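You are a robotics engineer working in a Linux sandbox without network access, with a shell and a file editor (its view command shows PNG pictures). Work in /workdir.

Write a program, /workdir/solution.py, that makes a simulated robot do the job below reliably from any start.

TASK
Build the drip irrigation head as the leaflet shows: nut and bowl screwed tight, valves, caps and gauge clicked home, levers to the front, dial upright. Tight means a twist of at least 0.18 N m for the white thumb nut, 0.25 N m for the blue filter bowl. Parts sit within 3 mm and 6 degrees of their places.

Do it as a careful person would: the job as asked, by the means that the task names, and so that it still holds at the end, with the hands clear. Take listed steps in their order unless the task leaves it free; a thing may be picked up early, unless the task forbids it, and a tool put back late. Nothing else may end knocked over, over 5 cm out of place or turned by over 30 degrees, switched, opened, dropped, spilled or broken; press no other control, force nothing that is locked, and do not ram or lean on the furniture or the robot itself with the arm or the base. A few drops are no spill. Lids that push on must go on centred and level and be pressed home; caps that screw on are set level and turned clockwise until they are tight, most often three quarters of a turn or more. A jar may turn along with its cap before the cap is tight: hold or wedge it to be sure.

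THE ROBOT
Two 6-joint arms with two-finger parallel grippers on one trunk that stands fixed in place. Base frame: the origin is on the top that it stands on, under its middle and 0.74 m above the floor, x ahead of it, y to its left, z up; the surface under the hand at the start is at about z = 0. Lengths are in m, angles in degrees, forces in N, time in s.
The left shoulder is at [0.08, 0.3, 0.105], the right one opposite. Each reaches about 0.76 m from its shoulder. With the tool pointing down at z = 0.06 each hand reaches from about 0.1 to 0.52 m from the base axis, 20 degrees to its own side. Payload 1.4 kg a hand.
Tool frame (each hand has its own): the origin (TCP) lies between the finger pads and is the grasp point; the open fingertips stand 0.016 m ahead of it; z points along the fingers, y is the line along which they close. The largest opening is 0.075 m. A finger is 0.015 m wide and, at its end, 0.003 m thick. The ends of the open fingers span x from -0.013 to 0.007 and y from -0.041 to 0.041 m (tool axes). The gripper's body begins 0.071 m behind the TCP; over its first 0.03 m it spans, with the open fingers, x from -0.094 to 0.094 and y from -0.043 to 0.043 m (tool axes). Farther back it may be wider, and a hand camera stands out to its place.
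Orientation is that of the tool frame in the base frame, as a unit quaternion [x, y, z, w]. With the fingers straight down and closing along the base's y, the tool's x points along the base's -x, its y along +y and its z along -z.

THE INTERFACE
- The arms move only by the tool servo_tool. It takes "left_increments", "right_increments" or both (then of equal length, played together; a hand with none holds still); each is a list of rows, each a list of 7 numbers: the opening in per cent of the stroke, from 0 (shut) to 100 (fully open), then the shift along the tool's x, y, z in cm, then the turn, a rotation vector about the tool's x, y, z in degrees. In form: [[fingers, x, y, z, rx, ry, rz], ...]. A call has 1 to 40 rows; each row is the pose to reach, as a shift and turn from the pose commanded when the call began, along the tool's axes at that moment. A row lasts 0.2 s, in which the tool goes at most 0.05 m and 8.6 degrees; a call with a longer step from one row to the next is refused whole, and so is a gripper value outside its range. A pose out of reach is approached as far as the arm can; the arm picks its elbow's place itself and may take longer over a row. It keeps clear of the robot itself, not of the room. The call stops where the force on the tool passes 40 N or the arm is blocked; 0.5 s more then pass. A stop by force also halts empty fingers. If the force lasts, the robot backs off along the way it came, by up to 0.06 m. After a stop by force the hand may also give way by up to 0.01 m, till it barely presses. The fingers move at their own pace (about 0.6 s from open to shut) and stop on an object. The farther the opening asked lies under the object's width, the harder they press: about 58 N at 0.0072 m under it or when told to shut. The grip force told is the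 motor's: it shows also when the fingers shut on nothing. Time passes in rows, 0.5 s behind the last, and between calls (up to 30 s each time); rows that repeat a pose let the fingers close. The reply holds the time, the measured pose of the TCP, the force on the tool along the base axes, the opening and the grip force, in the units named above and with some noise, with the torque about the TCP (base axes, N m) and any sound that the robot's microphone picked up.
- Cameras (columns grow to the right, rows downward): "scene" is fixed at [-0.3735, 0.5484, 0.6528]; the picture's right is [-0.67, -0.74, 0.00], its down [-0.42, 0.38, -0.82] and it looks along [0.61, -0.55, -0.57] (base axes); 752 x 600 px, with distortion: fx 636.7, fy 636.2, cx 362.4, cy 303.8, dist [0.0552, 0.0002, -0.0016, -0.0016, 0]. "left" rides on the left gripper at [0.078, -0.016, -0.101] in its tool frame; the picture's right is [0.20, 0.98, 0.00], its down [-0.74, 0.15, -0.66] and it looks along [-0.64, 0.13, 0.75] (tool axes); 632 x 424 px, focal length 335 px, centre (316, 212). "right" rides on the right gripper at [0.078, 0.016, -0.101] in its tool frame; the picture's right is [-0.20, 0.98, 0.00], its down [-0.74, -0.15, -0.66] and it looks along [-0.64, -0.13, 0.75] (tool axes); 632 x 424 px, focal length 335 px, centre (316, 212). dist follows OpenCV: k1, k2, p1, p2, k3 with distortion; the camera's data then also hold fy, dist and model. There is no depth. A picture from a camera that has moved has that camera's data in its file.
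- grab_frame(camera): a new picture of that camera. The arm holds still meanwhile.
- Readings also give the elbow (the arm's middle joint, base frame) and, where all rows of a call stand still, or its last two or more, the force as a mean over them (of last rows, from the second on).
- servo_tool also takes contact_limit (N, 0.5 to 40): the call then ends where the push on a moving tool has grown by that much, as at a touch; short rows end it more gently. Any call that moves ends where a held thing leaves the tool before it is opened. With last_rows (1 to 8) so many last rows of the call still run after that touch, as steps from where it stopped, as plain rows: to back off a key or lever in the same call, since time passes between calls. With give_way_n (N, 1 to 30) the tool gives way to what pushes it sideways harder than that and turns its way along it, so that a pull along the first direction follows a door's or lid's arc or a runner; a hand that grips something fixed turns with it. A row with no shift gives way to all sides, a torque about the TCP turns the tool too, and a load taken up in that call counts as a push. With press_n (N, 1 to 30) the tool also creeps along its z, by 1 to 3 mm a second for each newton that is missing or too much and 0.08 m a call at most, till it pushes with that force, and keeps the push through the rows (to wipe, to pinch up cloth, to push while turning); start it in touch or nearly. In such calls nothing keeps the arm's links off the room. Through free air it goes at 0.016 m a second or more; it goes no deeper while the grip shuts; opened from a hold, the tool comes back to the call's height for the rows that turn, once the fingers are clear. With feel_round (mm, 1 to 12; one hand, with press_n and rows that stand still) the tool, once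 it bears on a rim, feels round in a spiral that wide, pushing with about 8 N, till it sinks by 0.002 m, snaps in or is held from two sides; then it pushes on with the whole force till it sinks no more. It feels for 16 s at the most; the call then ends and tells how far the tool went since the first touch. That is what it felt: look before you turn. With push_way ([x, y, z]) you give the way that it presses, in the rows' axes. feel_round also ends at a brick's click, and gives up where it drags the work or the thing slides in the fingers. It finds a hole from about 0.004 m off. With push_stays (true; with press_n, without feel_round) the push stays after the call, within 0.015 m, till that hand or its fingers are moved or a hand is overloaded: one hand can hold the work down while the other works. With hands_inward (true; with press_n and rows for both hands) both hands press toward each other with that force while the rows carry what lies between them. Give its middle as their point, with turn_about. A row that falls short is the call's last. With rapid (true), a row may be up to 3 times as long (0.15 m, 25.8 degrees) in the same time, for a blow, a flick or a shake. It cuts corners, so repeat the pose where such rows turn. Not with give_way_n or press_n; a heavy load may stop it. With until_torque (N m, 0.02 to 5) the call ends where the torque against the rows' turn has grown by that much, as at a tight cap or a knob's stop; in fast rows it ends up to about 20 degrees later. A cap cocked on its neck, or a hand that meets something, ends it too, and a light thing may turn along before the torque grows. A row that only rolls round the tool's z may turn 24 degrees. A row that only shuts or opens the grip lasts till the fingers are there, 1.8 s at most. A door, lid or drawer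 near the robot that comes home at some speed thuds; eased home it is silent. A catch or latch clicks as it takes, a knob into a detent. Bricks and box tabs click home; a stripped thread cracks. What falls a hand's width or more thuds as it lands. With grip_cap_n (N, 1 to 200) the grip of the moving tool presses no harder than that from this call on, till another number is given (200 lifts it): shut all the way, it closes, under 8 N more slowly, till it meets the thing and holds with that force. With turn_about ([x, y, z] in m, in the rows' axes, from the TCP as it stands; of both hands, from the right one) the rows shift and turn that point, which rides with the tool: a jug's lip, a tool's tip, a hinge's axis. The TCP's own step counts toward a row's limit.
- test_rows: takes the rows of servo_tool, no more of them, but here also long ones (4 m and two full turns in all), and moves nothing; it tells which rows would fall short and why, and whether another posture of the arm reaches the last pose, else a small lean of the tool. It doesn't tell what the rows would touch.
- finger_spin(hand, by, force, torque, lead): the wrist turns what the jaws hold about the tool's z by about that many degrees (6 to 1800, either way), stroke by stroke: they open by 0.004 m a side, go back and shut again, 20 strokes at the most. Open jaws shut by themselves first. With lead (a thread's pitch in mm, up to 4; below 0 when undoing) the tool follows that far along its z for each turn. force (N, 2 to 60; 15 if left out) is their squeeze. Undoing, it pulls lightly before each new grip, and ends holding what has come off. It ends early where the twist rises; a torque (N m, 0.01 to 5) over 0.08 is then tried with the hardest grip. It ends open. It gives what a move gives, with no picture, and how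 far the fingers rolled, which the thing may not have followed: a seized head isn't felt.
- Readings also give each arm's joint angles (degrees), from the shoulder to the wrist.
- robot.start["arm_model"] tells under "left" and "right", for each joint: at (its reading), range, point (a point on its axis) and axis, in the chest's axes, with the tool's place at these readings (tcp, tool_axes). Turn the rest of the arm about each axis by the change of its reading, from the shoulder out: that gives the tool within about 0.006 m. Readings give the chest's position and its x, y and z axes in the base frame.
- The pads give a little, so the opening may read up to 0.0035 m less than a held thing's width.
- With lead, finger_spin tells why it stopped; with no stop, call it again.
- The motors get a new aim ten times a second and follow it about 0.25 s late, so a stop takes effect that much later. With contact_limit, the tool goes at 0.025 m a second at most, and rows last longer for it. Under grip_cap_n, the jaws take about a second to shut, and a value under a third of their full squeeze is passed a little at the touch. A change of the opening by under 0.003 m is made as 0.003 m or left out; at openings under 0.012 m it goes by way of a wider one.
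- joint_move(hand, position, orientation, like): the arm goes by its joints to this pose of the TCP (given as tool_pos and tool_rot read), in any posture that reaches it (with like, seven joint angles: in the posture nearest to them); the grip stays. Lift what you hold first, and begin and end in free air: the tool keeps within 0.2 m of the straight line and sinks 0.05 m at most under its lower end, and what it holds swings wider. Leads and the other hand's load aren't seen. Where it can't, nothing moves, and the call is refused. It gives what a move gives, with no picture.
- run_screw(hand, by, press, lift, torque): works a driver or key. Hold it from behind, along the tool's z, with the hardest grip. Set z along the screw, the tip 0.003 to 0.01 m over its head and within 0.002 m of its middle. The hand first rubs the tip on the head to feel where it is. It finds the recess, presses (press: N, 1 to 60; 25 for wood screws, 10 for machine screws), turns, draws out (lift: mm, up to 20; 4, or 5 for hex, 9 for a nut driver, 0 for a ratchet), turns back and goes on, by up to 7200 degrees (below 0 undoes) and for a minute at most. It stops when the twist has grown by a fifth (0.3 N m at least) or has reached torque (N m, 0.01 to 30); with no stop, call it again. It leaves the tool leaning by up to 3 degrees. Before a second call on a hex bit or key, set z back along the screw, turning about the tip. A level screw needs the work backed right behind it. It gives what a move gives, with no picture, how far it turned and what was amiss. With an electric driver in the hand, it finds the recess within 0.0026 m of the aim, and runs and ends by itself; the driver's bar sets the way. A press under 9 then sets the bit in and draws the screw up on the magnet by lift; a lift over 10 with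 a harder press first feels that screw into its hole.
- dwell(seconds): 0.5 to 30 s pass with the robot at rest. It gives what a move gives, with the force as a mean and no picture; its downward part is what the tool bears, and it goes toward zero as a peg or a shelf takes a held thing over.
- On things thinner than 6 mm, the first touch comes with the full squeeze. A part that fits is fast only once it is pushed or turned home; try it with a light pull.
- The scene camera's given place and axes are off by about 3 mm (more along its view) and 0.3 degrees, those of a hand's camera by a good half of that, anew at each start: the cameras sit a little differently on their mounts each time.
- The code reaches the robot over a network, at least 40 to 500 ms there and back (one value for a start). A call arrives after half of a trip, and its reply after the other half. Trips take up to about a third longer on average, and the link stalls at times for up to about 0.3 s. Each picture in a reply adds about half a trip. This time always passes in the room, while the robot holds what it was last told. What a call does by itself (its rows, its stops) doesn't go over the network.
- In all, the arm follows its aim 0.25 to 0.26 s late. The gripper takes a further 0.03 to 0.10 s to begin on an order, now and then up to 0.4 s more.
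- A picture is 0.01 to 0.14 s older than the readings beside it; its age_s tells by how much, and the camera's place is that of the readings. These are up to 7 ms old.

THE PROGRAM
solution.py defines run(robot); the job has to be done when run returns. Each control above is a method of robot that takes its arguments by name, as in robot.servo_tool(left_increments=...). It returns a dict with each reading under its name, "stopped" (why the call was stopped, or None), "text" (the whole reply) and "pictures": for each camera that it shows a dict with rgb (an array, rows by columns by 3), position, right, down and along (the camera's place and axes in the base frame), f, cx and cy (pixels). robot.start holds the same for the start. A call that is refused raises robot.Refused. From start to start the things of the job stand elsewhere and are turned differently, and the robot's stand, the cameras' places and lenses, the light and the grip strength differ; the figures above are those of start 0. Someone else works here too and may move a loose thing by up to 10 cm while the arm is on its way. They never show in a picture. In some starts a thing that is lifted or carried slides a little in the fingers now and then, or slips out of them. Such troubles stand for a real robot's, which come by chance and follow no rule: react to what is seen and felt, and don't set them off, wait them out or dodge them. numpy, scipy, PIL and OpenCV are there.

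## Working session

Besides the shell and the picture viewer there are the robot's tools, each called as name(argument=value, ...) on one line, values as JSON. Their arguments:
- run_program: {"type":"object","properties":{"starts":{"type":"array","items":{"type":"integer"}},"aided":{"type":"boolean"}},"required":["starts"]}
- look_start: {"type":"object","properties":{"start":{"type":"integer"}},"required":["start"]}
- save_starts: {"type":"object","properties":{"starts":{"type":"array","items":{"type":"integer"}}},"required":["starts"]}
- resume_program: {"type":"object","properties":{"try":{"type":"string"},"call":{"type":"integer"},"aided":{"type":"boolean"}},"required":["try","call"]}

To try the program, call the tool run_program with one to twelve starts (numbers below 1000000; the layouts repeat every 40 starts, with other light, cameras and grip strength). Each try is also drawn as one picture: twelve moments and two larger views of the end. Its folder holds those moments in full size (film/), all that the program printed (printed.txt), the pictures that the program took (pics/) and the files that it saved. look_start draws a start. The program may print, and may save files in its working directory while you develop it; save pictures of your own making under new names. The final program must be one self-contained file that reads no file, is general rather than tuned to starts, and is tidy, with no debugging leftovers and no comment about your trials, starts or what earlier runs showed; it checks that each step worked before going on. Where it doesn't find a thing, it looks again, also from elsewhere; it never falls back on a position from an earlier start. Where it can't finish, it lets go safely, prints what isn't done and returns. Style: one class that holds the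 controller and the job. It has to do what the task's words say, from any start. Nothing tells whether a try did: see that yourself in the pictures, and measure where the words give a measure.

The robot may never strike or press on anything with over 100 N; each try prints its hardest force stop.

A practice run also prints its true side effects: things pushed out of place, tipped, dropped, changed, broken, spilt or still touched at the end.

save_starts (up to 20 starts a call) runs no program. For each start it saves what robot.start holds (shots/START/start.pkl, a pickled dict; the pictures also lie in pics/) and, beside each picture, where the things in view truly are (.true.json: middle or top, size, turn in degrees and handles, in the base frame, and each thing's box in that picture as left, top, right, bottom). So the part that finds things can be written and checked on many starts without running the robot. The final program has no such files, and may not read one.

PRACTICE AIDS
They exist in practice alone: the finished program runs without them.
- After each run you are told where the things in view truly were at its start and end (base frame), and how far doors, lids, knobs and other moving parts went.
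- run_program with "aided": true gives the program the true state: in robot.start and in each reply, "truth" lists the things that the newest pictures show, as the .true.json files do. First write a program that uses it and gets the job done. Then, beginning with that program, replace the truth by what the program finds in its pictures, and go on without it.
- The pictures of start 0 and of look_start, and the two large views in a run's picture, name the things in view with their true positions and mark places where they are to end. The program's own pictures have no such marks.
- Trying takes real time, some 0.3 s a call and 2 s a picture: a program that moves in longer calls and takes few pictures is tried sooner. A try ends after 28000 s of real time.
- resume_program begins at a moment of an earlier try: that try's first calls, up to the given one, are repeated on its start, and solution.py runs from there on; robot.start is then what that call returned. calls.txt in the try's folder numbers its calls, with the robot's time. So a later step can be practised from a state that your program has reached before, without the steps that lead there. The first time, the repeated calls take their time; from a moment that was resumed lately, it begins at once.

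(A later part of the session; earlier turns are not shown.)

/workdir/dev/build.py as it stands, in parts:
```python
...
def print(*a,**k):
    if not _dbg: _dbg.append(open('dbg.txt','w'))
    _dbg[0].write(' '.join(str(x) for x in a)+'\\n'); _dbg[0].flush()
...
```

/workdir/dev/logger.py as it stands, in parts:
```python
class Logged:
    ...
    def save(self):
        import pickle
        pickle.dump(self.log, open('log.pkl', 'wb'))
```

run_program(starts=[298,301,304,305,306,309,310,311,312,313,314,317], aided=false)

```text
start 298: the program ran to its end; ended at 1676 s after 802 calls; force stops 2, the hardest at 42 N; side effects: none; picture: runs/035_start298/film.png
truly, at the start (base frame, m): red sealing ring middle [0.25, 0.52, 0.015], turned -90.0 degrees; orange filter pack middle [0.458, 0.072, 0.007], turned 174.0 degrees; orange filter pack middle [0.652, 0.432, 0.007], turned -41.0 degrees; orange filter pack middle [0.061, 0.466, 0.007], turned -57.0 degrees; orange filter pack middle [0.525, 0.431, 0.007], turned -109.0 degrees; white thumb nut middle [0.355, 0.51, 0.008], turned 61.0 degrees; blue filter bowl middle [0.443, 0.415, 0.029], turned -99.0 degrees; small white cap middle [0.357, 0.292, 0.009], turned 178.0 degrees; pressure gauge middle [0.425, 0.244, 0.017], turned 153.0 degrees; red valve middle [0.392, -0.025, 0.042], turned -90.0 degrees; black outlet head middle [0.126, -0.06, 0.016], turned -61.0 degrees; blue valve middle [0.392, 0.105, 0.042], turned -90.0 degrees; black outlet head middle [0.237, -0.072, 0.013], turned -71.0 degrees; yellow valve middle [0.392, -0.09, 0.042], turned -90.0 degrees; black outlet head middle [0.325, -0.027, 0.013], turned -176.0 degrees; green valve middle [0.392, 0.04, 0.042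], turned -90.0 degrees
truly, at the end (base frame, m): red sealing ring middle [0.269, 0.365, 0.053], turned -76.0 degrees; blue filter bowl middle [0.27, 0.365, 0.111], turned 160.0 degrees; small white cap middle [0.27, 0.365, 0.164], turned -77.0 degrees; pressure gauge middle [0.27, 0.28, 0.066], turned -90.0 degrees; red valve middle [0.262, 0.21, 0.078], turned -91.0 degrees; black outlet head middle [0.27, 0.21, 0.116], turned -85.0 degrees; blue valve middle [0.262, 0.158, 0.078], turned -91.0 degrees; black outlet head middle [0.27, 0.106, 0.116], turned 88.0 degrees; yellow valve middle [0.262, 0.106, 0.078], turned -90.0 degrees; black outlet head middle [0.27, 0.054, 0.116], turned -179.0 degrees; green valve middle [0.262, 0.054, 0.078], turned -91.0 degrees; black outlet head middle [0.27, 0.158, 0.116], turned -89.0 degrees; drip manifold middle [0.27, 0.23, 0.07], turned -90.0 degrees
Trouble: the fingers did not close on the pack (gap 0 mm).
Trouble: the pack is not where it was seen.
Trouble: the gauge did not click home.
Trouble: the gauge did not click home.
The head is built.

start 301: the program ran to its end; ended at 1336 s after 647 calls; force stops 0; side effects: none; picture: runs/035_start301/film.png
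truly, at the start (base frame, m): red sealing ring middle [0.25, 0.32, 0.015], turned -90.0 degrees; orange filter pack middle [0.476, 0.129, 0.007], turned 104.0 degrees; orange filter pack middle [0.154, 0.015, 0.007], turned 176.0 degrees; orange filter pack middle [0.397, 0.292, 0.007], turned -29.0 degrees; orange filter pack middle [0.385, 0.481, 0.007], turned 22.0 degrees; white thumb nut middle [0.243, 0.453, 0.008], turned -78.0 degrees; blue filter bowl middle [0.56, 0.166, 0.056], turned -63.0 degrees; small white cap middle [0.442, 0.046, 0.009], turned -122.0 degrees; pressure gauge middle [0.4, -0.015, 0.03], turned -90.0 degrees; red valve middle [0.392, -0.225, 0.042], turned -90.0 degrees; black outlet head middle [0.147, -0.162, 0.013], turned 6.0 degrees; blue valve middle [0.392, -0.095, 0.042], turned -90.0 degrees; black outlet head middle [0.17, -0.254, 0.016], turned -121.0 degrees; yellow valve middle [0.392, -0.29, 0.042], turned -90.0 degrees; black outlet head middle [0.301, -0.278, 0.016], turned -70.0 degrees; green valve middle [0.392, -0.16, 0.042], turned -90.0 degrees
truly, at the end (base frame, m): blue filter bowl middle [0.27, 0.165, 0.111], turned -69.0 degrees; small white cap middle [0.27, 0.165, 0.164], turned -107.0 degrees; pressure gauge middle [0.27, 0.08, 0.066], turned -90.0 degrees; red valve middle [0.262, 0.01, 0.078], turned -90.0 degrees; black outlet head middle [0.269, -0.146, 0.116], turned 0.0 degrees; blue valve middle [0.262, -0.042, 0.078], turned -90.0 degrees; black outlet head middle [0.27, -0.042, 0.116], turned -92.0 degrees; yellow valve middle [0.262, -0.094, 0.078], turned -89.0 degrees; black outlet head middle [0.27, 0.01, 0.116], turned 89.0 degrees; green valve middle [0.262, -0.146, 0.078], turned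 -89.0 degrees; black outlet head middle [0.269, -0.094, 0.117], turned -179.0 degrees
Trouble: the pack is not where it was seen.
The head is built.

start 304: the program ran to its end; ended at 2226 s after 1031 calls; force stops 1, the hardest at 40 N; side effects: none; picture: runs/035_start304/film.png
truly, at the start (base frame, m): red sealing ring middle [0.25, 0.42, 0.015], turned -90.0 degrees; orange filter pack middle [0.48, 0.055, 0.007], turned 168.0 degrees; orange filter pack middle [0.473, 0.153, 0.007], turned 0.0 degrees; orange filter pack middle [0.589, 0.427, 0.007], turned -50.0 degrees; orange filter pack middle [0.331, 0.484, 0.007], turned 25.0 degrees; white thumb nut middle [0.404, 0.461, 0.008], turned 101.0 degrees; blue filter bowl middle [0.458, 0.34, 0.029], turned -115.0 degrees; small white cap middle [0.354, 0.201, 0.009], turned -110.0 degrees; pressure gauge middle [0.359, 0.111, 0.024], turned 100.0 degrees; red valve middle [0.392, -0.125, 0.042], turned -90.0 degrees; black outlet head middle [0.123, -0.096, 0.016], turned -54.0 degrees; blue valve middle [0.392, 0.005, 0.042], turned -90.0 degrees; black outlet head middle [0.179, -0.181, 0.016], turned -123.0 degrees; yellow valve middle [0.392, -0.19, 0.042], turned -90.0 degrees; black outlet head middle [0.316, -0.132, 0.013], turned -132.0 degrees; green valve middle [0.392, -0.06, 0.042], turned -90.0 degrees
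truly, at the end (base frame, m): red sealing ring middle [0.27, 0.265, 0.053], turned 30.0 degrees; blue filter bowl middle [0.27, 0.265, 0.111], turned 131.0 degrees; small white cap middle [0.27, 0.265, 0.164], turned -36.0 degrees; pressure gauge middle [0.27, 0.18, 0.066], turned -90.0 degrees; red valve middle [0.262, 0.11, 0.078], turned -90.0 degrees; black outlet head middle [0.27, 0.11, 0.117], turned 2.0 degrees; blue valve middle [0.262, 0.058, 0.078], turned -91.0 degrees; black outlet head middle [0.27, 0.058, 0.116], turned -92.0 degrees; yellow valve middle [0.262, 0.006, 0.078], turned -90.0 degrees; black outlet head middle [0.269, -0.046, 0.116], turned 180.0 degrees; green valve middle [0.262, -0.046, 0.078], turned -89.0 degrees; black outlet head middle [0.269, 0.005, 0.116], turned 177.0 degrees; drip manifold middle [0.27, 0.13, 0.07], turned -90.0 degrees
Trouble: the ring slipped out of the fingers.
Trouble: the fingers did not close on the ring (gap 0 mm).
Trouble: the fingers did not close on the ring (gap 0 mm).
Trouble: the fingers did not close on the ring (gap 0 mm).
Trouble: the ring is not where it was seen.
Trouble: no ring is to be seen.
Trouble: no ring is to be seen.
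Trouble: no ring is to be seen.
Trouble: no ring is to be seen.
Trouble: the pack is not where it was seen.
Trouble: the pack is not where it was seen.
Trouble: the pack is not where it was seen.
Trouble: the gauge is not where it was seen.
Trouble: the gauge is not where it was seen.
Trouble: the gauge is not where it was seen.
Trouble: the gauge is not where it was seen.
Trouble: the gauge is not where it was seen.
Trouble: the gauge is not where it was seen.
The head is built.

start 305: the program ran to its end; ended at 1475 s after 678 calls; force stops 0; side effects: none; picture: runs/035_start305/film.png
truly, at the start (base frame, m): red sealing ring middle [0.25, 0.22, 0.015], turned -90.0 degrees; orange filter pack middle [0.378, 0.07, 0.007], turned -156.0 degrees; orange filter pack middle [0.363, 0.155, 0.007], turned 79.0 degrees; orange filter pack middle [0.139, 0.207, 0.007], turned -63.0 degrees; white thumb nut middle [0.35, 0.348, 0.008], turned -153.0 degrees; blue filter bowl middle [0.539, 0.139, 0.029], turned 89.0 degrees; small white cap middle [0.356, -0.056, 0.009], turned -93.0 degrees; pressure gauge middle [0.439, -0.069, 0.017], turned -81.0 degrees; red valve middle [0.392, -0.325, 0.042], turned -90.0 degrees; black outlet head middle [0.162, -0.255, 0.016], turned -72.0 degrees; blue valve middle [0.392, -0.195, 0.042], turned -90.0 degrees; black outlet head middle [0.19, -0.433, 0.016], turned -73.0 degrees; yellow valve middle [0.392, -0.39, 0.042], turned -90.0 degrees; black outlet head middle [0.311, -0.332, 0.013], turned 93.0 degrees; green valve middle [0.392, -0.26, 0.042], turned -90.0 degrees; black outlet head middle [0.305, -0.382, 0.016], turned -88.0 degrees
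truly, at the end (base frame, m): red sealing ring middle [0.27, 0.064, 0.053], turned -59.0 degrees; blue filter bowl middle [0.27, 0.065, 0.111], turned -161.0 degrees; small white cap middle [0.27, 0.065, 0.164], turned -63.0 degrees; pressure gauge middle [0.27, -0.02, 0.066], turned -90.0 degrees; red valve middle [0.262, -0.09, 0.078], turned -89.0 degrees; black outlet head middle [0.27, -0.194, 0.116], turned 1.0 degrees; blue valve middle [0.262, -0.142, 0.078], turned -89.0 degrees; black outlet head middle [0.27, -0.09, 0.116], turned 3.0 degrees; yellow valve middle [0.262, -0.194, 0.078], turned -89.0 degrees; black outlet head middle [0.27, -0.246, 0.116], turned -180.0 degrees; green valve middle [0.262, -0.246, 0.078], turned -89.0 degrees; black outlet head middle [0.27, -0.142, 0.116], turned -89.0 degrees
Trouble: the gauge slipped out of the fingers.
Trouble: the fingers do not get round the part.
The head is built.

start 306: the program ran to its end; ended at 1328 s after 653 calls; force stops 0; side effects: none; picture: runs/035_start306/film.png
truly, at the start (base frame, m): red sealing ring middle [0.25, 0.02, 0.015], turned -90.0 degrees; orange filter pack middle [0.151, 0.074, 0.007], turned 168.0 degrees; orange filter pack middle [0.163, -0.088, 0.007], turned 162.0 degrees; orange filter pack middle [0.326, 0.13, 0.007], turned -122.0 degrees; orange filter pack middle [0.42, -0.172, 0.007], turned -91.0 degrees; white thumb nut middle [0.327, 0.057, 0.008], turned 162.0 degrees; blue filter bowl middle [0.483, -0.038, 0.029], turned 40.0 degrees; small white cap middle [0.372, -0.229, 0.009], turned 28.0 degrees; pressure gauge middle [0.4, -0.315, 0.03], turned -90.0 degrees; red valve middle [0.392, -0.525, 0.042], turned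 -90.0 degrees; black outlet head middle [0.103, -0.429, 0.016], turned -112.0 degrees; blue valve middle [0.392, -0.395, 0.042], turned -90.0 degrees; black outlet head middle [0.114, -0.613, 0.016], turned -84.0 degrees; yellow valve middle [0.392, -0.59, 0.042], turned -90.0 degrees; black outlet head middle [0.186, -0.457, 0.016], turned -89.0 degrees; green valve middle [0.392, -0.46, 0.042], turned -90.0 degrees
truly, at the end (base frame, m): red sealing ring middle [0.27, -0.134, 0.053], turned -113.0 degrees; blue filter bowl middle [0.27, -0.135, 0.111], turned 171.0 degrees; small white cap middle [0.27, -0.135, 0.164], turned 74.0 degrees; pressure gauge middle [0.27, -0.22, 0.066], turned -90.0 degrees; red valve middle [0.262, -0.29, 0.078], turned -89.0 degrees; black outlet head middle [0.269, -0.29, 0.117], turned -86.0 degrees; blue valve middle [0.262, -0.342, 0.078], turned -89.0 degrees; black outlet head middle [0.269, -0.393, 0.116], turned -89.0 degrees; yellow valve middle [0.262, -0.394, 0.078], turned -88.0 degrees; black outlet head middle [0.269, -0.342, 0.116], turned -91.0 degrees; green valve middle [0.261, -0.446, 0.078], turned -89.0 degrees; black outlet head middle [0.268, -0.445, 0.117], turned -1.0 degrees; drip manifold middle [0.27, -0.27, 0.07], turned -90.0 degrees; steel vent disc middle [0.205, 0.815, 0.009], turned -70.0 degrees; leaflet middle [0.605, -0.335, 0.133], turned -99.0 degrees
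Trouble: the bowl is not where it was seen.
Trouble: the bowl is not where it was seen.
The head is built.

start 309: the program ran to its end; ended at 1656 s after 752 calls; force stops 0; side effects: none; picture: runs/035_start309/film.png
truly, at the start (base frame, m): red sealing ring middle [0.25, 0.22, 0.015], turned -90.0 degrees; orange filter pack middle [0.448, 0.09, 0.007], turned -177.0 degrees; orange filter pack middle [0.317, 0.333, 0.007], turned 39.0 degrees; orange filter pack middle [0.371, 0.176, 0.007], turned -52.0 degrees; orange filter pack middle [0.387, 0.013, 0.007], turned -125.0 degrees; white thumb nut middle [0.194, 0.352, 0.008], turned 137.0 degrees; blue filter bowl middle [0.485, 0.219, 0.029], turned -18.0 degrees; small white cap middle [0.395, -0.054, 0.009], turned 79.0 degrees; pressure gauge middle [0.4, -0.115, 0.03], turned -90.0 degrees; red valve middle [0.392, -0.325, 0.042], turned -90.0 degrees; black outlet head middle [0.214, -0.356, 0.013], turned 16.0 degrees; blue valve middle [0.392, -0.195, 0.042], turned -90.0 degrees; black outlet head middle [0.176, -0.438, 0.013], turned 70.0 degrees; yellow valve middle [0.392, -0.39, 0.042], turned -90.0 degrees; black outlet head middle [0.306, -0.351, 0.013], turned 18.0 degrees; green valve middle [0.392, -0.26, 0.042], turned -90.0 degrees
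truly, at the end (base frame, m): red sealing ring middle [0.269, 0.065, 0.053], turned -69.0 degrees; blue filter bowl middle [0.27, 0.064, 0.111], turned 124.0 degrees; small white cap middle [0.27, 0.064, 0.164], turned 80.0 degrees; pressure gauge middle [0.27, -0.021, 0.066], turned -90.0 degrees; red valve middle [0.262, -0.091, 0.078], turned -89.0 degrees; black outlet head middle [0.27, -0.195, 0.116], turned -2.0 degrees; blue valve middle [0.262, -0.143, 0.078], turned -89.0 degrees; black outlet head middle [0.27, -0.143, 0.116], turned -180.0 degrees; yellow valve middle [0.262, -0.195, 0.078], turned -90.0 degrees; black outlet head middle [0.27, -0.091, 0.116], turned 2.0 degrees; green valve middle [0.262, -0.247, 0.078], turned -90.0 degrees; black outlet head middle [0.27, -0.247, 0.116], turned -180.0 degrees
Trouble: the fingers did not close on the pack (gap 0 mm).
Trouble: the pack is not where it was seen.
The head is built.

start 310: the program ran to its end; ended at 1672 s after 730 calls; force stops 0; side effects: none; picture: runs/035_start310/film.png
truly, at the start (base frame, m): red sealing ring middle [0.2, 0.47, 0.015], turned -90.0 degrees; orange filter pack middle [0.487, 0.461, 0.007], turned 165.0 degrees; orange filter pack middle [0.055, 0.147, 0.007], turned 114.0 degrees; orange filter pack middle [0.05, 0.465, 0.007], turned 117.0 degrees; orange filter pack middle [0.45, 0.333, 0.007], turned -14.0 degrees; white thumb nut middle [0.326, 0.672, 0.008], turned -64.0 degrees; blue filter bowl middle [0.343, 0.462, 0.029], turned -26.0 degrees; small white cap middle [0.306, 0.311, 0.009], turned -110.0 degrees; red valve middle [0.342, -0.075, 0.042], turned -90.0 degrees; black outlet head middle [0.129, -0.015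, 0.016], turned -110.0 degrees; black outlet head middle [0.169, -0.171, 0.016], turned -77.0 degrees; yellow valve middle [0.342, -0.14, 0.042], turned -90.0 degrees; black outlet head middle [0.218, -0.117, 0.016], turned -100.0 degrees; green valve middle [0.342, -0.01, 0.042], turned -90.0 degrees; black outlet head middle [0.175, -0.096, 0.016], turned -90.0 degrees; drip manifold middle [0.22, 0.18, 0.07], turned -90.0 degrees
truly, at the end (base frame, m): red sealing ring middle [0.221, 0.315, 0.053], turned 166.0 degrees; blue filter bowl middle [0.22, 0.315, 0.111], turned -122.0 degrees; small white cap middle [0.22, 0.315, 0.164], turned -50.0 degrees; pressure gauge middle [0.22, 0.23, 0.066], turned -89.0 degrees; red valve middle [0.212, 0.16, 0.078], turned -91.0 degrees; black outlet head middle [0.22, 0.16, 0.116], turned -86.0 degrees; blue valve middle [0.212, 0.108, 0.078], turned -90.0 degrees; black outlet head middle [0.219, 0.004, 0.116], turned 178.0 degrees; yellow valve middle [0.212, 0.056, 0.078], turned -91.0 degrees; black outlet head middle [0.22, 0.056, 0.116], turned -89.0 degrees; green valve middle [0.212, 0.004, 0.078], turned -89.0 degrees; black outlet head middle [0.22, 0.108, 0.116], turned -90.0 degrees; drip manifold middle [0.22, 0.18, 0.07], turned -90.0 degrees
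Trouble: the bowl is not where it was seen.
Trouble: no bowl is to be seen.
The head is built.

start 311: the program ran to its end; ended at 1439 s after 624 calls; force stops 1, the hardest at 40 N; side effects: none; picture: runs/035_start311/film.png
truly, at the start (base frame, m): red sealing ring middle [0.25, 0.22, 0.015], turned -90.0 degrees; orange filter pack middle [0.128, 0.04, 0.007], turned 21.0 degrees; orange filter pack middle [0.099, 0.115, 0.007], turned -175.0 degrees; orange filter pack middle [0.396, 0.065, 0.007], turned -8.0 degrees; orange filter pack middle [0.412, 0.143, 0.007], turned 56.0 degrees; white thumb nut middle [0.348, 0.274, 0.008], turned 29.0 degrees; blue filter bowl middle [0.46, 0.247, 0.029], turned -147.0 degrees; pressure gauge middle [0.4, -0.115, 0.03], turned -90.0 degrees; red valve middle [0.392, -0.325, 0.042], turned -90.0 degrees; black outlet head middle [0.184, -0.277, 0.016], turned -127.0 degrees; blue valve middle [0.392, -0.195, 0.042], turned -90.0 degrees; black outlet head middle [0.229, -0.387, 0.016], turned -88.0 degrees; yellow valve middle [0.392, -0.39, 0.042], turned -90.0 degrees; black outlet head middle [0.311, -0.339, 0.016], turned -76.0 degrees; green valve middle [0.392, -0.26, 0.042], turned -90.0 degrees; black outlet head middle [0.335, -0.409, 0.016], turned -84.0 degrees
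truly, at the end (base frame, m): red sealing ring middle [0.269, 0.065, 0.053], turned -110.0 degrees; blue filter bowl middle [0.27, 0.065, 0.111], turned 71.0 degrees; small white cap middle [0.27, 0.065, 0.164], turned -8.0 degrees; pressure gauge middle [0.27, -0.02, 0.066], turned -90.0 degrees; red valve middle [0.262, -0.09, 0.078], turned -89.0 degrees; black outlet head middle [0.27, -0.142, 0.116], turned -91.0 degrees; blue valve middle [0.262, -0.142, 0.078], turned -89.0 degrees; black outlet head middle [0.27, -0.09, 0.116], turned -90.0 degrees; yellow valve middle [0.262, -0.194, 0.078], turned -89.0 degrees; black outlet head middle [0.27, -0.194, 0.116], turned -92.0 degrees; green valve middle [0.262, -0.246, 0.078], turned -89.0 degrees; black outlet head middle [0.27, -0.246, 0.116], turned -90.0 degrees
Trouble: the head is not where it was seen.
The head is built.

start 312: the program ran to its end; ended at 1468 s after 689 calls; force stops 1, the hardest at 40 N; side effects: none; picture: runs/035_start312/film.png
truly, at the start (base frame, m): orange filter pack middle [0.387, -0.079, 0.007], turned -114.0 degrees; orange filter pack middle [0.119, 0.166, 0.007], turned -135.0 degrees; orange filter pack middle [0.433, 0.271, 0.007], turned 12.0 degrees; orange filter pack middle [0.517, -0.046, 0.007], turned -129.0 degrees; blue filter bowl middle [0.406, 0.054, 0.056], turned -104.0 degrees; small white cap middle [0.36, -0.158, 0.009], turned 7.0 degrees; pressure gauge middle [0.4, -0.215, 0.03], turned -90.0 degrees; red valve middle [0.392, -0.425, 0.042], turned -90.0 degrees; black outlet head middle [0.196, -0.456, 0.013], turned -13.0 degrees; blue valve middle [0.392, -0.295, 0.042], turned -90.0 degrees; black outlet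 head middle [0.252, -0.475, 0.016], turned -87.0 degrees; yellow valve middle [0.392, -0.49, 0.042], turned -90.0 degrees; black outlet head middle [0.169, -0.314, 0.016], turned -119.0 degrees; green valve middle [0.392, -0.36, 0.042], turned -90.0 degrees; black outlet head middle [0.311, -0.479, 0.016], turned -88.0 degrees; drip manifold middle [0.27, -0.17, 0.07], turned -90.0 degrees
truly, at the end (base frame, m): red sealing ring middle [0.27, -0.035, 0.053], turned -146.0 degrees; orange filter pack middle [0.27, -0.035, 0.079], turned -113.0 degrees; orange filter pack middle [0.271, -0.035, 0.093], turned -134.0 degrees; orange filter pack middle [0.27, -0.036, 0.107], turned 15.0 degrees; orange filter pack middle [0.27, -0.036, 0.121], turned -129.0 degrees; white thumb nut middle [0.27, -0.035, 0.135], turned -147.0 degrees; blue filter bowl middle [0.27, -0.035, 0.111], turned -108.0 degrees; small white cap middle [0.27, -0.035, 0.164], turned 8.0 degrees; pressure gauge middle [0.27, -0.12, 0.066], turned -90.0 degrees; red valve middle [0.262, -0.19, 0.078], turned -90.0 degrees; black outlet head middle [0.269, -0.346, 0.116], turned -2.0 degrees; blue valve middle [0.262, -0.242, 0.078], turned -89.0 degrees; black outlet head middle [0.27, -0.19, 0.116], turned -88.0 degrees; yellow valve middle [0.262, -0.294, 0.078], turned -89.0 degrees; black outlet head middle [0.27, -0.294, 0.116], turned 176.0 degrees; green valve middle [0.262, -0.346, 0.078], turned -91.0 degrees
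Trouble: the fingers do not get round the part.
The head is built.

start 313: the program ran to its end; ended at 1476 s after 697 calls; force stops 0; side effects: none; picture: runs/035_start313/film.png
truly, at the start (base frame, m): red sealing ring middle [0.2, 0.37, 0.015], turned -90.0 degrees; orange filter pack middle [0.378, 0.475, 0.007], turned -153.0 degrees; orange filter pack middle [0.526, 0.341, 0.007], turned -45.0 degrees; orange filter pack middle [0.326, 0.574, 0.007], turned 58.0 degrees; orange filter pack middle [0.398, 0.229, 0.007], turned -131.0 degrees; white thumb nut middle [0.158, 0.5, 0.008], turned -180.0 degrees; blue filter bowl middle [0.377, 0.342, 0.029], turned 163.0 degrees; small white cap middle [0.338, 0.117, 0.009], turned 162.0 degrees; pressure gauge middle [0.312, 0.025, 0.017], turned -113.0 degrees; red valve middle [0.342, -0.175, 0.042], turned -90.0 degrees; black outlet head middle [0.174, -0.214, 0.013], turned 132.0 degrees; blue valve middle [0.342, -0.045, 0.042], turned -90.0 degrees; black outlet head middle [0.087, -0.162, 0.016], turned -117.0 degrees; yellow valve middle [0.342, -0.24, 0.042], turned -90.0 degrees; black outlet head middle [0.248, -0.193, 0.016], turned -107.0 degrees; green valve middle [0.342, -0.11, 0.042], turned -90.0 degrees
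truly, at the end (base frame, m): red sealing ring middle [0.22, 0.214, 0.053], turned -92.0 degrees; blue filter bowl middle [0.22, 0.215, 0.111], turned -94.0 degrees; small white cap middle [0.22, 0.215, 0.164], turned -154.0 degrees; pressure gauge middle [0.22, 0.13, 0.066], turned -90.0 degrees; red valve middle [0.212, 0.06, 0.078], turned -90.0 degrees; black outlet head middle [0.22, -0.044, 0.116], turned 179.0 degrees; blue valve middle [0.212, 0.008, 0.078], turned -90.0 degrees; black outlet head middle [0.22, -0.096, 0.116], turned -88.0 degrees; yellow valve middle [0.212, -0.044, 0.078], turned -89.0 degrees; green valve middle [0.212, -0.096, 0.078], turned -90.0 degrees; black outlet head middle [0.22, 0.008, 0.116], turned -89.0 degrees; drip manifold middle [0.22, 0.08, 0.07], turned -90.0 degrees
Trouble: the gauge is not where it was seen.
Trouble: the gauge is not where it was seen.
Trouble: the head is not where it was seen.
The head is built.

start 314: the program ran to its end; ended at 1505 s after 627 calls; force stops 0; side effects: none; picture: runs/035_start314/film.png
truly, at the start (base frame, m): red sealing ring middle [0.25, 0.12, 0.015], turned -90.0 degrees; orange filter pack middle [0.289, 0.217, 0.007], turned -58.0 degrees; orange filter pack middle [0.095, 0.099, 0.007], turned 25.0 degrees; orange filter pack middle [0.145, -0.013, 0.007], turned -124.0 degrees; orange filter pack middle [0.388, 0.131, 0.007], turned -86.0 degrees; white thumb nut middle [0.223, 0.249, 0.008], turned -1.0 degrees; blue filter bowl middle [0.516, 0.162, 0.029], turned 54.0 degrees; small white cap middle [0.424, -0.097, 0.009], turned -126.0 degrees; pressure gauge middle [0.4, -0.215, 0.03], turned -90.0 degrees; red valve middle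 [0.392, -0.425, 0.042], turned -90.0 degrees; black outlet head middle [0.151, -0.436, 0.013], turned -106.0 degrees; blue valve middle [0.392, -0.295, 0.042], turned -90.0 degrees; black outlet head middle [0.228, -0.431, 0.016], turned -63.0 degrees; yellow valve middle [0.392, -0.49, 0.042], turned -90.0 degrees; black outlet head middle [0.284, -0.432, 0.013], turned -23.0 degrees; green valve middle [0.392, -0.36, 0.042], turned -90.0 degrees
truly, at the end (base frame, m): red sealing ring middle [0.27, -0.034, 0.053], turned -112.0 degrees; blue filter bowl middle [0.27, -0.034, 0.111], turned 157.0 degrees; pressure gauge middle [0.269, -0.119, 0.066], turned -90.0 degrees; red valve middle [0.261, -0.189, 0.078], turned -89.0 degrees; black outlet head middle [0.268, -0.293, 0.116], turned 88.0 degrees; blue valve middle [0.261, -0.241, 0.078], turned -89.0 degrees; black outlet head middle [0.269, -0.189, 0.116], turned -90.0 degrees; yellow valve middle [0.261, -0.293, 0.078], turned -89.0 degrees; black outlet head middle [0.267, -0.345, 0.117], turned 0.0 degrees; green valve middle [0.26, -0.345, 0.078], turned -90.0 degrees; black outlet head middle [0.268, -0.241, 0.116], turned -89.0 degrees; drip manifold middle [0.269, -0.169, 0.07], turned -90.0 degrees
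Trouble: the fingers do not get round the part.
The head is built.

start 317: the program ran to its end; ended at 1492 s after 685 calls; force stops 1, the hardest at 40 N; side effects: none; picture: runs/035_start317/film.png
truly, at the start (base frame, m): red sealing ring middle [0.25, 0.22, 0.015], turned -90.0 degrees; orange filter pack middle [0.483, -0.034, 0.007], turned 44.0 degrees; orange filter pack middle [0.574, 0.284, 0.007], turned -178.0 degrees; orange filter pack middle [0.086, 0.091, 0.007], turned 90.0 degrees; orange filter pack middle [0.359, 0.181, 0.007], turned -178.0 degrees; white thumb nut middle [0.342, 0.271, 0.008], turned -77.0 degrees; blue filter bowl middle [0.505, 0.134, 0.029], turned -136.0 degrees; pressure gauge middle [0.4, -0.115, 0.03], turned -90.0 degrees; red valve middle [0.392, -0.325, 0.042], turned -90.0 degrees; black outlet head middle [0.183, -0.299, 0.016], turned -107.0 degrees; blue valve middle [0.392, -0.195, 0.042], turned -90.0 degrees; black outlet head middle [0.172, -0.411, 0.016], turned -101.0 degrees; yellow valve middle [0.392, -0.39, 0.042], turned -90.0 degrees; black outlet head middle [0.24, -0.37, 0.013], turned 157.0 degrees; green valve middle [0.392, -0.26, 0.042], turned -90.0 degrees; black outlet head middle [0.231, -0.46, 0.016], turned -117.0 degrees
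truly, at the end (base frame, m): red sealing ring middle [0.271, 0.065, 0.053], turned -165.0 degrees; blue filter bowl middle [0.27, 0.065, 0.111], turned 101.0 degrees; small white cap middle [0.27, 0.065, 0.164], turned 28.0 degrees; pressure gauge middle [0.27, -0.02, 0.066], turned -90.0 degrees; red valve middle [0.262, -0.09, 0.078], turned -90.0 degrees; black outlet head middle [0.27, -0.142, 0.116], turned -91.0 degrees; blue valve middle [0.262, -0.142, 0.078], turned -89.0 degrees; black outlet head middle [0.27, -0.09, 0.116], turned -90.0 degrees; yellow valve middle [0.262, -0.194, 0.078], turned -89.0 degrees; black outlet head middle [0.269, -0.246, 0.117], turned -179.0 degrees; green valve middle [0.262, -0.246, 0.078], turned -89.0 degrees; black outlet head middle [0.27, -0.194, 0.116], turned -89.0 degrees
Trouble: the gauge slipped out of the fingers.
Trouble: the gauge is not where it was seen.
Trouble: the gauge is not where it was seen.
Trouble: the gauge is not where it was seen.
The head is built.
```

```bash
cd /workdir; ls runs/035_start304 runs/035_start304/film; ls runs/035_start304/pics | wc -l; head -5 runs/035_start304/calls.txt | cut -c1-250; python3 -c "
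from PIL import Image
print(Image.open('runs/035_start304/film.png').size)
import glob
for f in sorted(glob.glob('runs/035_start304/film/*')): print(f, Image.open(f).size if f.endswith('png') else '')"
```

```text
runs/035_start304:
calls.txt
film
film.png
pics
printed.txt
solution.py

runs/035_start304/film:
00_0s.png
01_54s.png
02_117s.png
03_186s.png
04_303s.png
05_479s.png
06_783s.png
07_964s.png
08_1193s.png
09_1482s.png
10_1830s.png
11_2226s.png
446
1 2.0 s servo_tool
2 3.4 s servo_tool
3 6.1 s servo_tool
4 8.7 s servo_tool
5 8.9 s grab_frame
(1280, 1000)
runs/035_start304/film/00_0s.png (640, 400)
runs/035_start304/film/01_54s.png (640, 400)
runs/035_start304/film/02_117s.png (640, 400)
runs/035_start304/film/03_186s.png (640, 400)
runs/035_start304/film/04_303s.png (640, 400)
runs/035_start304/film/05_479s.png (640, 400)
runs/035_start304/film/06_783s.png (640, 400)
runs/035_start304/film/07_964s.png (640, 400)
runs/035_start304/film/08_1193s.png (640, 400)
runs/035_start304/film/09_1482s.png (640, 400)
runs/035_start304/film/10_1830s.png (640, 400)
runs/035_start304/film/11_2226s.png (640, 400)
```

View /workdir/runs/035_start313/film.png

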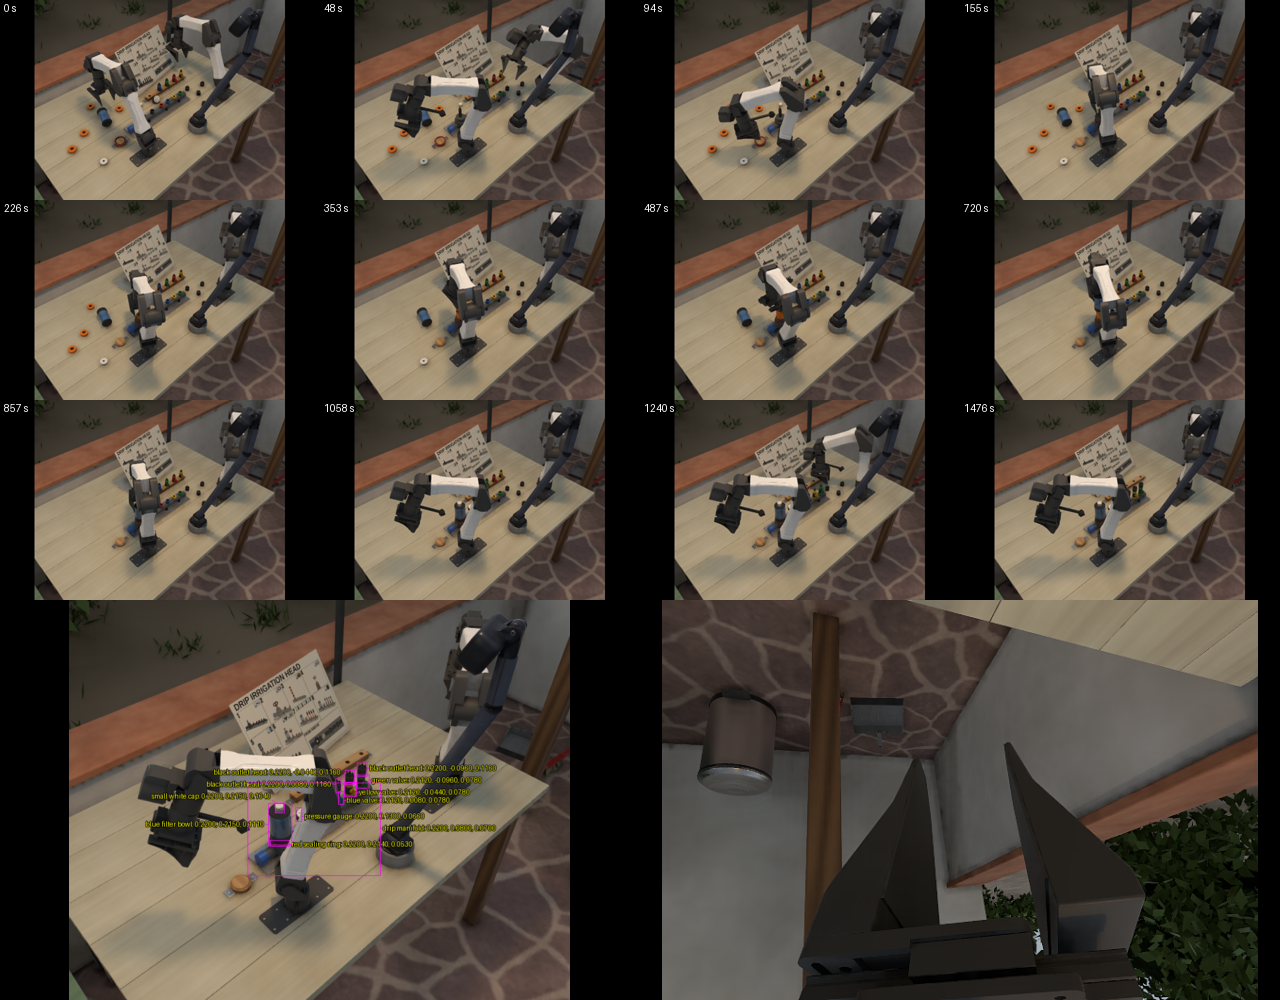

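```bash
cd /workdir && cat > dev/lastpics.py <<'EOF'
import sys,glob
from PIL import Image,ImageDraw
run=sys.argv[1]; k=int(sys.argv[2]) if len(sys.argv)>2 else -1
ds=sorted(glob.glob('/workdir/runs/%s_start*'%run))
W,H=421,283
im=Image.new('RGB',(W*4,H*((len(ds)+3)//4)))
for i,d in enumerate(ds):
    f=sorted(glob.glob(d+'/pics/*.png'))[k]
    p=Image.open(f).convert('RGB').resize((W,H)); ImageDraw.Draw(p).text((3,3),d[-3:]+' '+f.split('/')[-1],fill=(255,255,0))
    im.paste(p,(W*(i%4),H*(i//4)))
im.save('/workdir/v/a.png')
EOF
python3 dev/lastpics.py 035 -1
```

```text
(no output)
```

View /workdir/v/a.png

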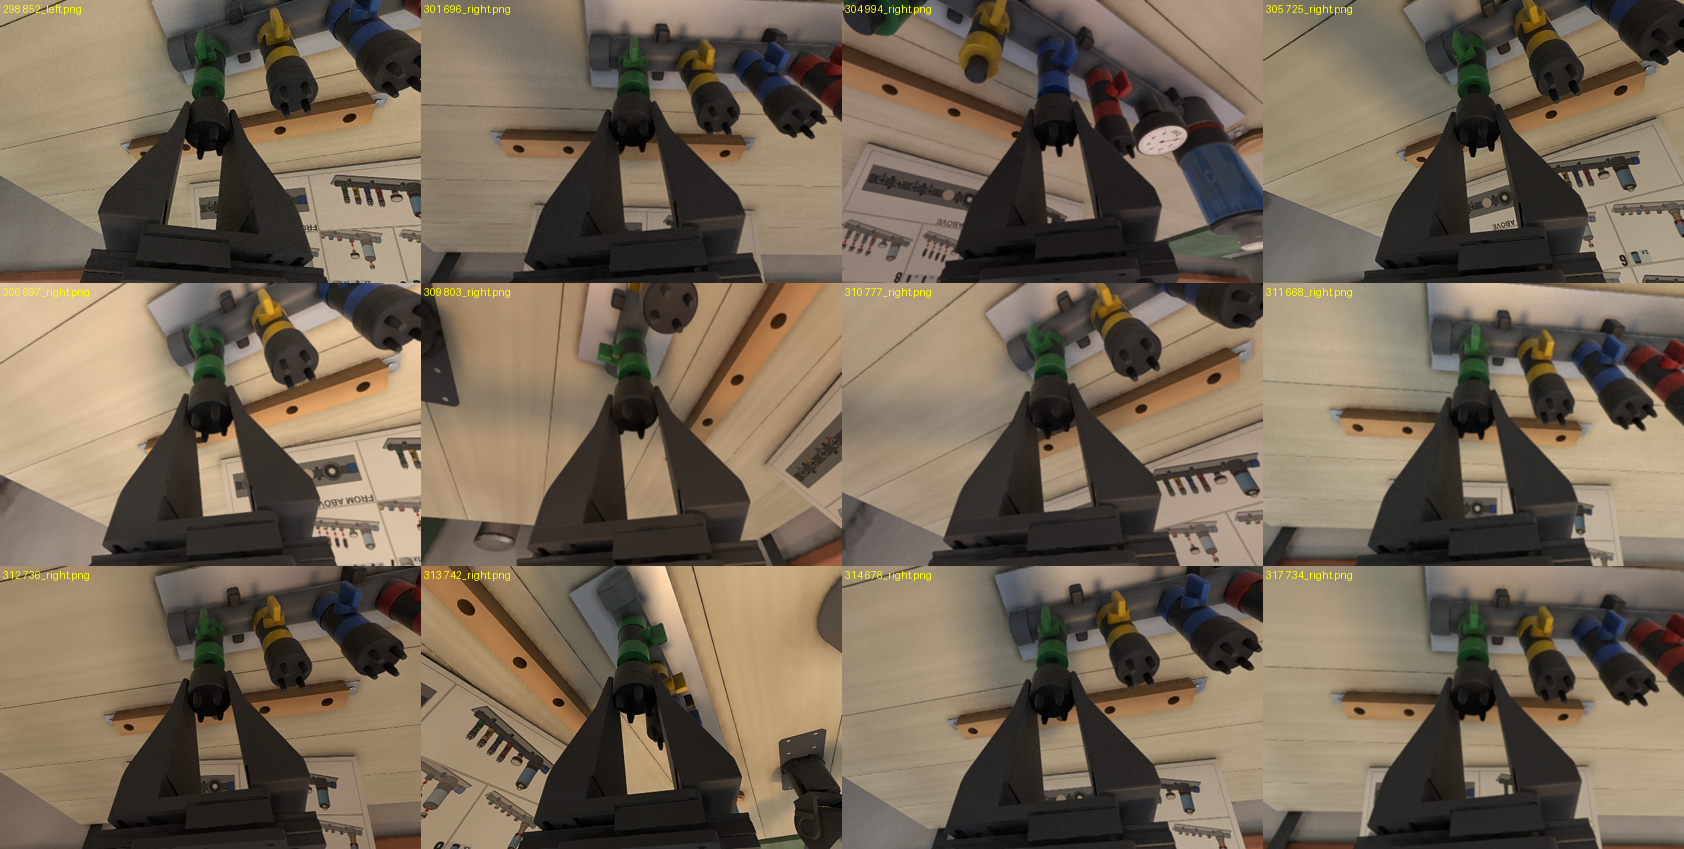

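```bash
cd /workdir && cat > dev/pm.py <<'EOF'
"""pm.py RUN_startS cols scale n1,n2,a-b[:step] : montage of the program's pictures by number"""
import sys,glob,re
from PIL import Image,ImageDraw
d='/workdir/runs/'+sys.argv[1]; cols=int(sys.argv[2]); sc=float(sys.argv[3])
fs={int(f.split('/')[-1].split('_')[0]):f for f in glob.glob(d+'/pics/*.png')}
sel=[]
for t in sys.argv[4].split(','):
    m=re.match(r'(\d+)(?:-(\d+))?(?::(\d+))?',t); a=int(m[1]); b=int(m[2] or a)
    sel+=[k for k in sorted(fs) if a<=k<=b][::int(m[3] or 1)]
W,H=int(632*sc),int(424*sc)
im=Image.new('RGB',(W*cols,H*((len(sel)+cols-1)//cols)))
for i,k in enumerate(sel):
    p=Image.open(fs[k]).convert('RGB').resize((W,H),Image.LANCZOS); ImageDraw.Draw(p).text((3,3),fs[k].split('/')[-1],fill=(255,255,0))
    im.paste(p,(W*(i%cols),H*(i//cols)))
im.save('/workdir/v/a.png'); print(len(sel))
EOF
ls runs/035_start304/pics/*.png | xargs -n1 basename | sort -n | head -150 | tr '\n' ' ' | sed 's/.png//g'; grep -n grab_frame runs/035_start304/calls.txt | awk '{print $1":"$2}' | head -60 | tr '\n' ' '
```

```text
000_left 000_right 000_scene 006_scene 008_left 011_left 013_left 016_left 020_right 022_right 025_right 028_right 030_right 033_right 035_right 039_left 042_left 044_left 047_left 049_left 052_left 067_left 070_left 082_left 092_left 105_left 109_left 111_left 113_left 116_left 118_left 120_left 123_left 125_left 129_right 131_right 133_right 137_left 139_left 141_left 144_left 146_left 148_left 152_right 154_right 156_right 159_right 161_right 163_right 166_right 170_left 173_left 175_left 177_left 179_left 181_left 184_left 186_left 188_left 191_right 193_right 196_right 198_right 201_left 203_left 206_left 208_left 210_left 212_left 216_right 218_right 220_right 222_right 224_right 229_left 231_left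 233_left 235_left 237_left 240_left 242_left 244_left 247_right 249_right 253_left 255_left 257_left 259_left 261_left 264_left 266_left 268_left 271_right 273_right 275_right 278_right 280_right 282_right 285_left 287_left 289_left 292_left 294_left 296_left 298_left 300_left 302_left 304_left 308_right 310_right 312_right 314_right 317_left 319_left 322_left 324_left 326_left 328_left 330_left 332_left 336_right 338_right 342_left 344_left 346_left 348_left 350_left 352_left 354_left 357_left 359_left 361_left 364_right 366_right 368_right 370_right 374_left 381_left 388_left 395_left 404_left 406_left 415_left 417_left 426_left 428_left 435_left 440_left 450_left 452_left 5:5:8.9 7:7:13.8 9:9:16.5 11:11:18.9 13:13:22.0 16:16:29.7 18:18:33.8 20:20:37.6 22:22:45.8 24:24:48.4 26:26:54.4 28:28:57.9 31:31:67.1 33:33:71.3 35:35:74.0 37:37:79.1 39:39:82.6 41:41:89.8 53:53:111.2 55:55:117.0 65:65:134.5 73:73:152.5 84:84:171.6 87:87:177.2 89:89:180.2 91:91:183.3 93:93:186.0 95:95:189.8 97:97:193.1 99:99:197.1 101:101:201.2 104:104:212.0 106:106:214.6 108:108:220.7 111:111:228.7 113:113:232.2 115:115:235.1 117:117:238.7 119:119:243.1 121:121:246.2 124:124:255.0 126:126:259.8 128:128:264.8 130:130:272.9 132:132:278.7 134:134:281.9 136:136:287.7 140:140:299.1 142:142:303.6 144:144:306.3 146:146:310.1 148:148:313.5 150:150:317.6 152:152:323.1 154:154:326.7 156:156:330.6 159:159:337.3 161:161:340.0 163:163:344.4 165:165:347.5 
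```

```bash
cd /workdir && python3 dev/pm.py 035_start304 4 0.6 47-120
```

```text
14
```

View /workdir/v/a.png

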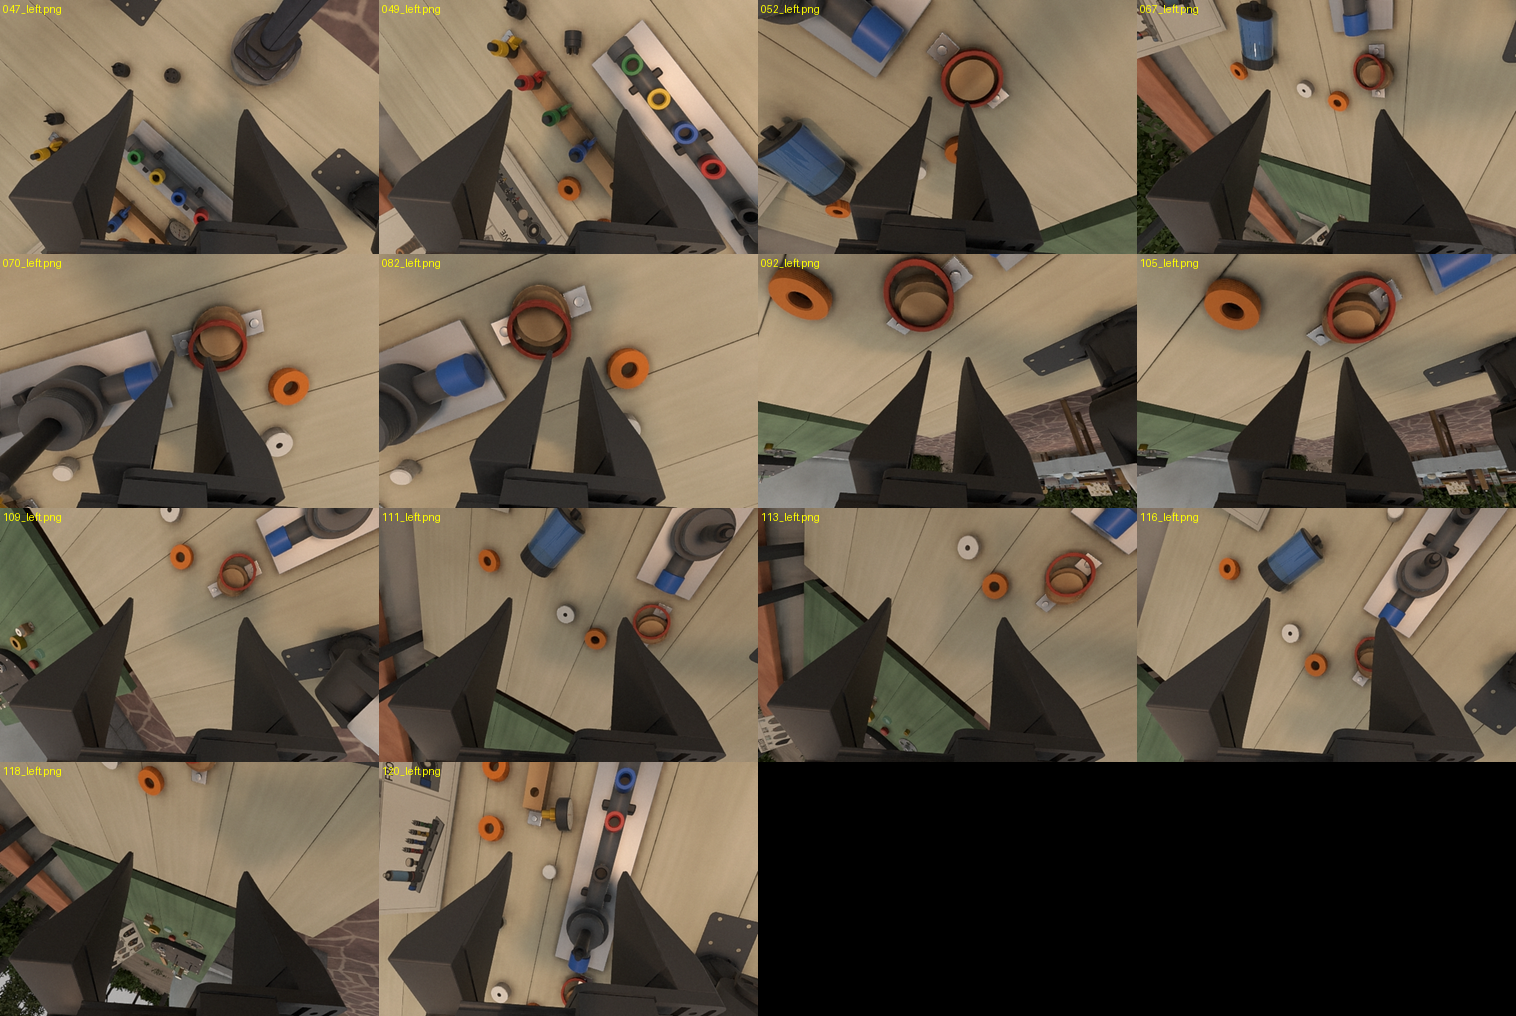

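```bash
cd /workdir && python3 - <<'EOF'
from PIL import Image
d='/workdir/runs/035_start304/pics/'
crops=[('067_left',(330,60,450,180)),('070_left',(300,70,460,230)),('082_left',(190,30,370,210)),('092_left',(180,0,360,150)),('105_left',(280,10,460,170)),('113_left',(450,50,590,190)),('368_right',None),('370_right',None),('374_left',None),('381_left',None),('388_left',None),('395_left',None)]
im=Image.new('RGB',(1600,1000))
for i,(n,b) in enumerate(crops):
    p=Image.open(d+n+'.png').convert('RGB')
    p=p.crop(b).resize((400,int(400*(b[3]-b[1])/(b[2]-b[0]))),Image.LANCZOS) if b else p.resize((400,268))
    im.paste(p,(400*(i%4),[0,400,732][i//4]))
im.save('/workdir/v/a.png')
EOF
ls dev
```

```text
D1.pkl
D2.pkl
an1.py
an2.py
an3.py
ba.py
ba2.py
barbs.pkl
barbset.py
barbt.py
base0.py
bind.py
brief.py
build.py
calls.py
cands.py
cramped.py
crop.py
data.py
dbg1.py
det.py
detpic.py
drift.py
e10.py
e11.py
e12.py
e13.py
e14.py
e15.py
e16.py
e2.py
e3.py
e4.py
e5.py
e6.py
e7.py
e8.py
e9.py
geo.py
held.pkl
held.py
items1.pkl
lastpics.py
lib.py
loadev.py
loadset.py
logger.py
mk0.sh
moved.py
names.py
old_tail.txt
ov.py
plan_test.py
pm.py
raw.py
selfd.py
selffit.py
selffit2.py
short.py
short2.py
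show.py
slips.py
src_old
state.py
sum.py
t.py
util.py
vyaw.py
when.py
x_common.py
x_dev.py
x_starts.py
yaws.py
```

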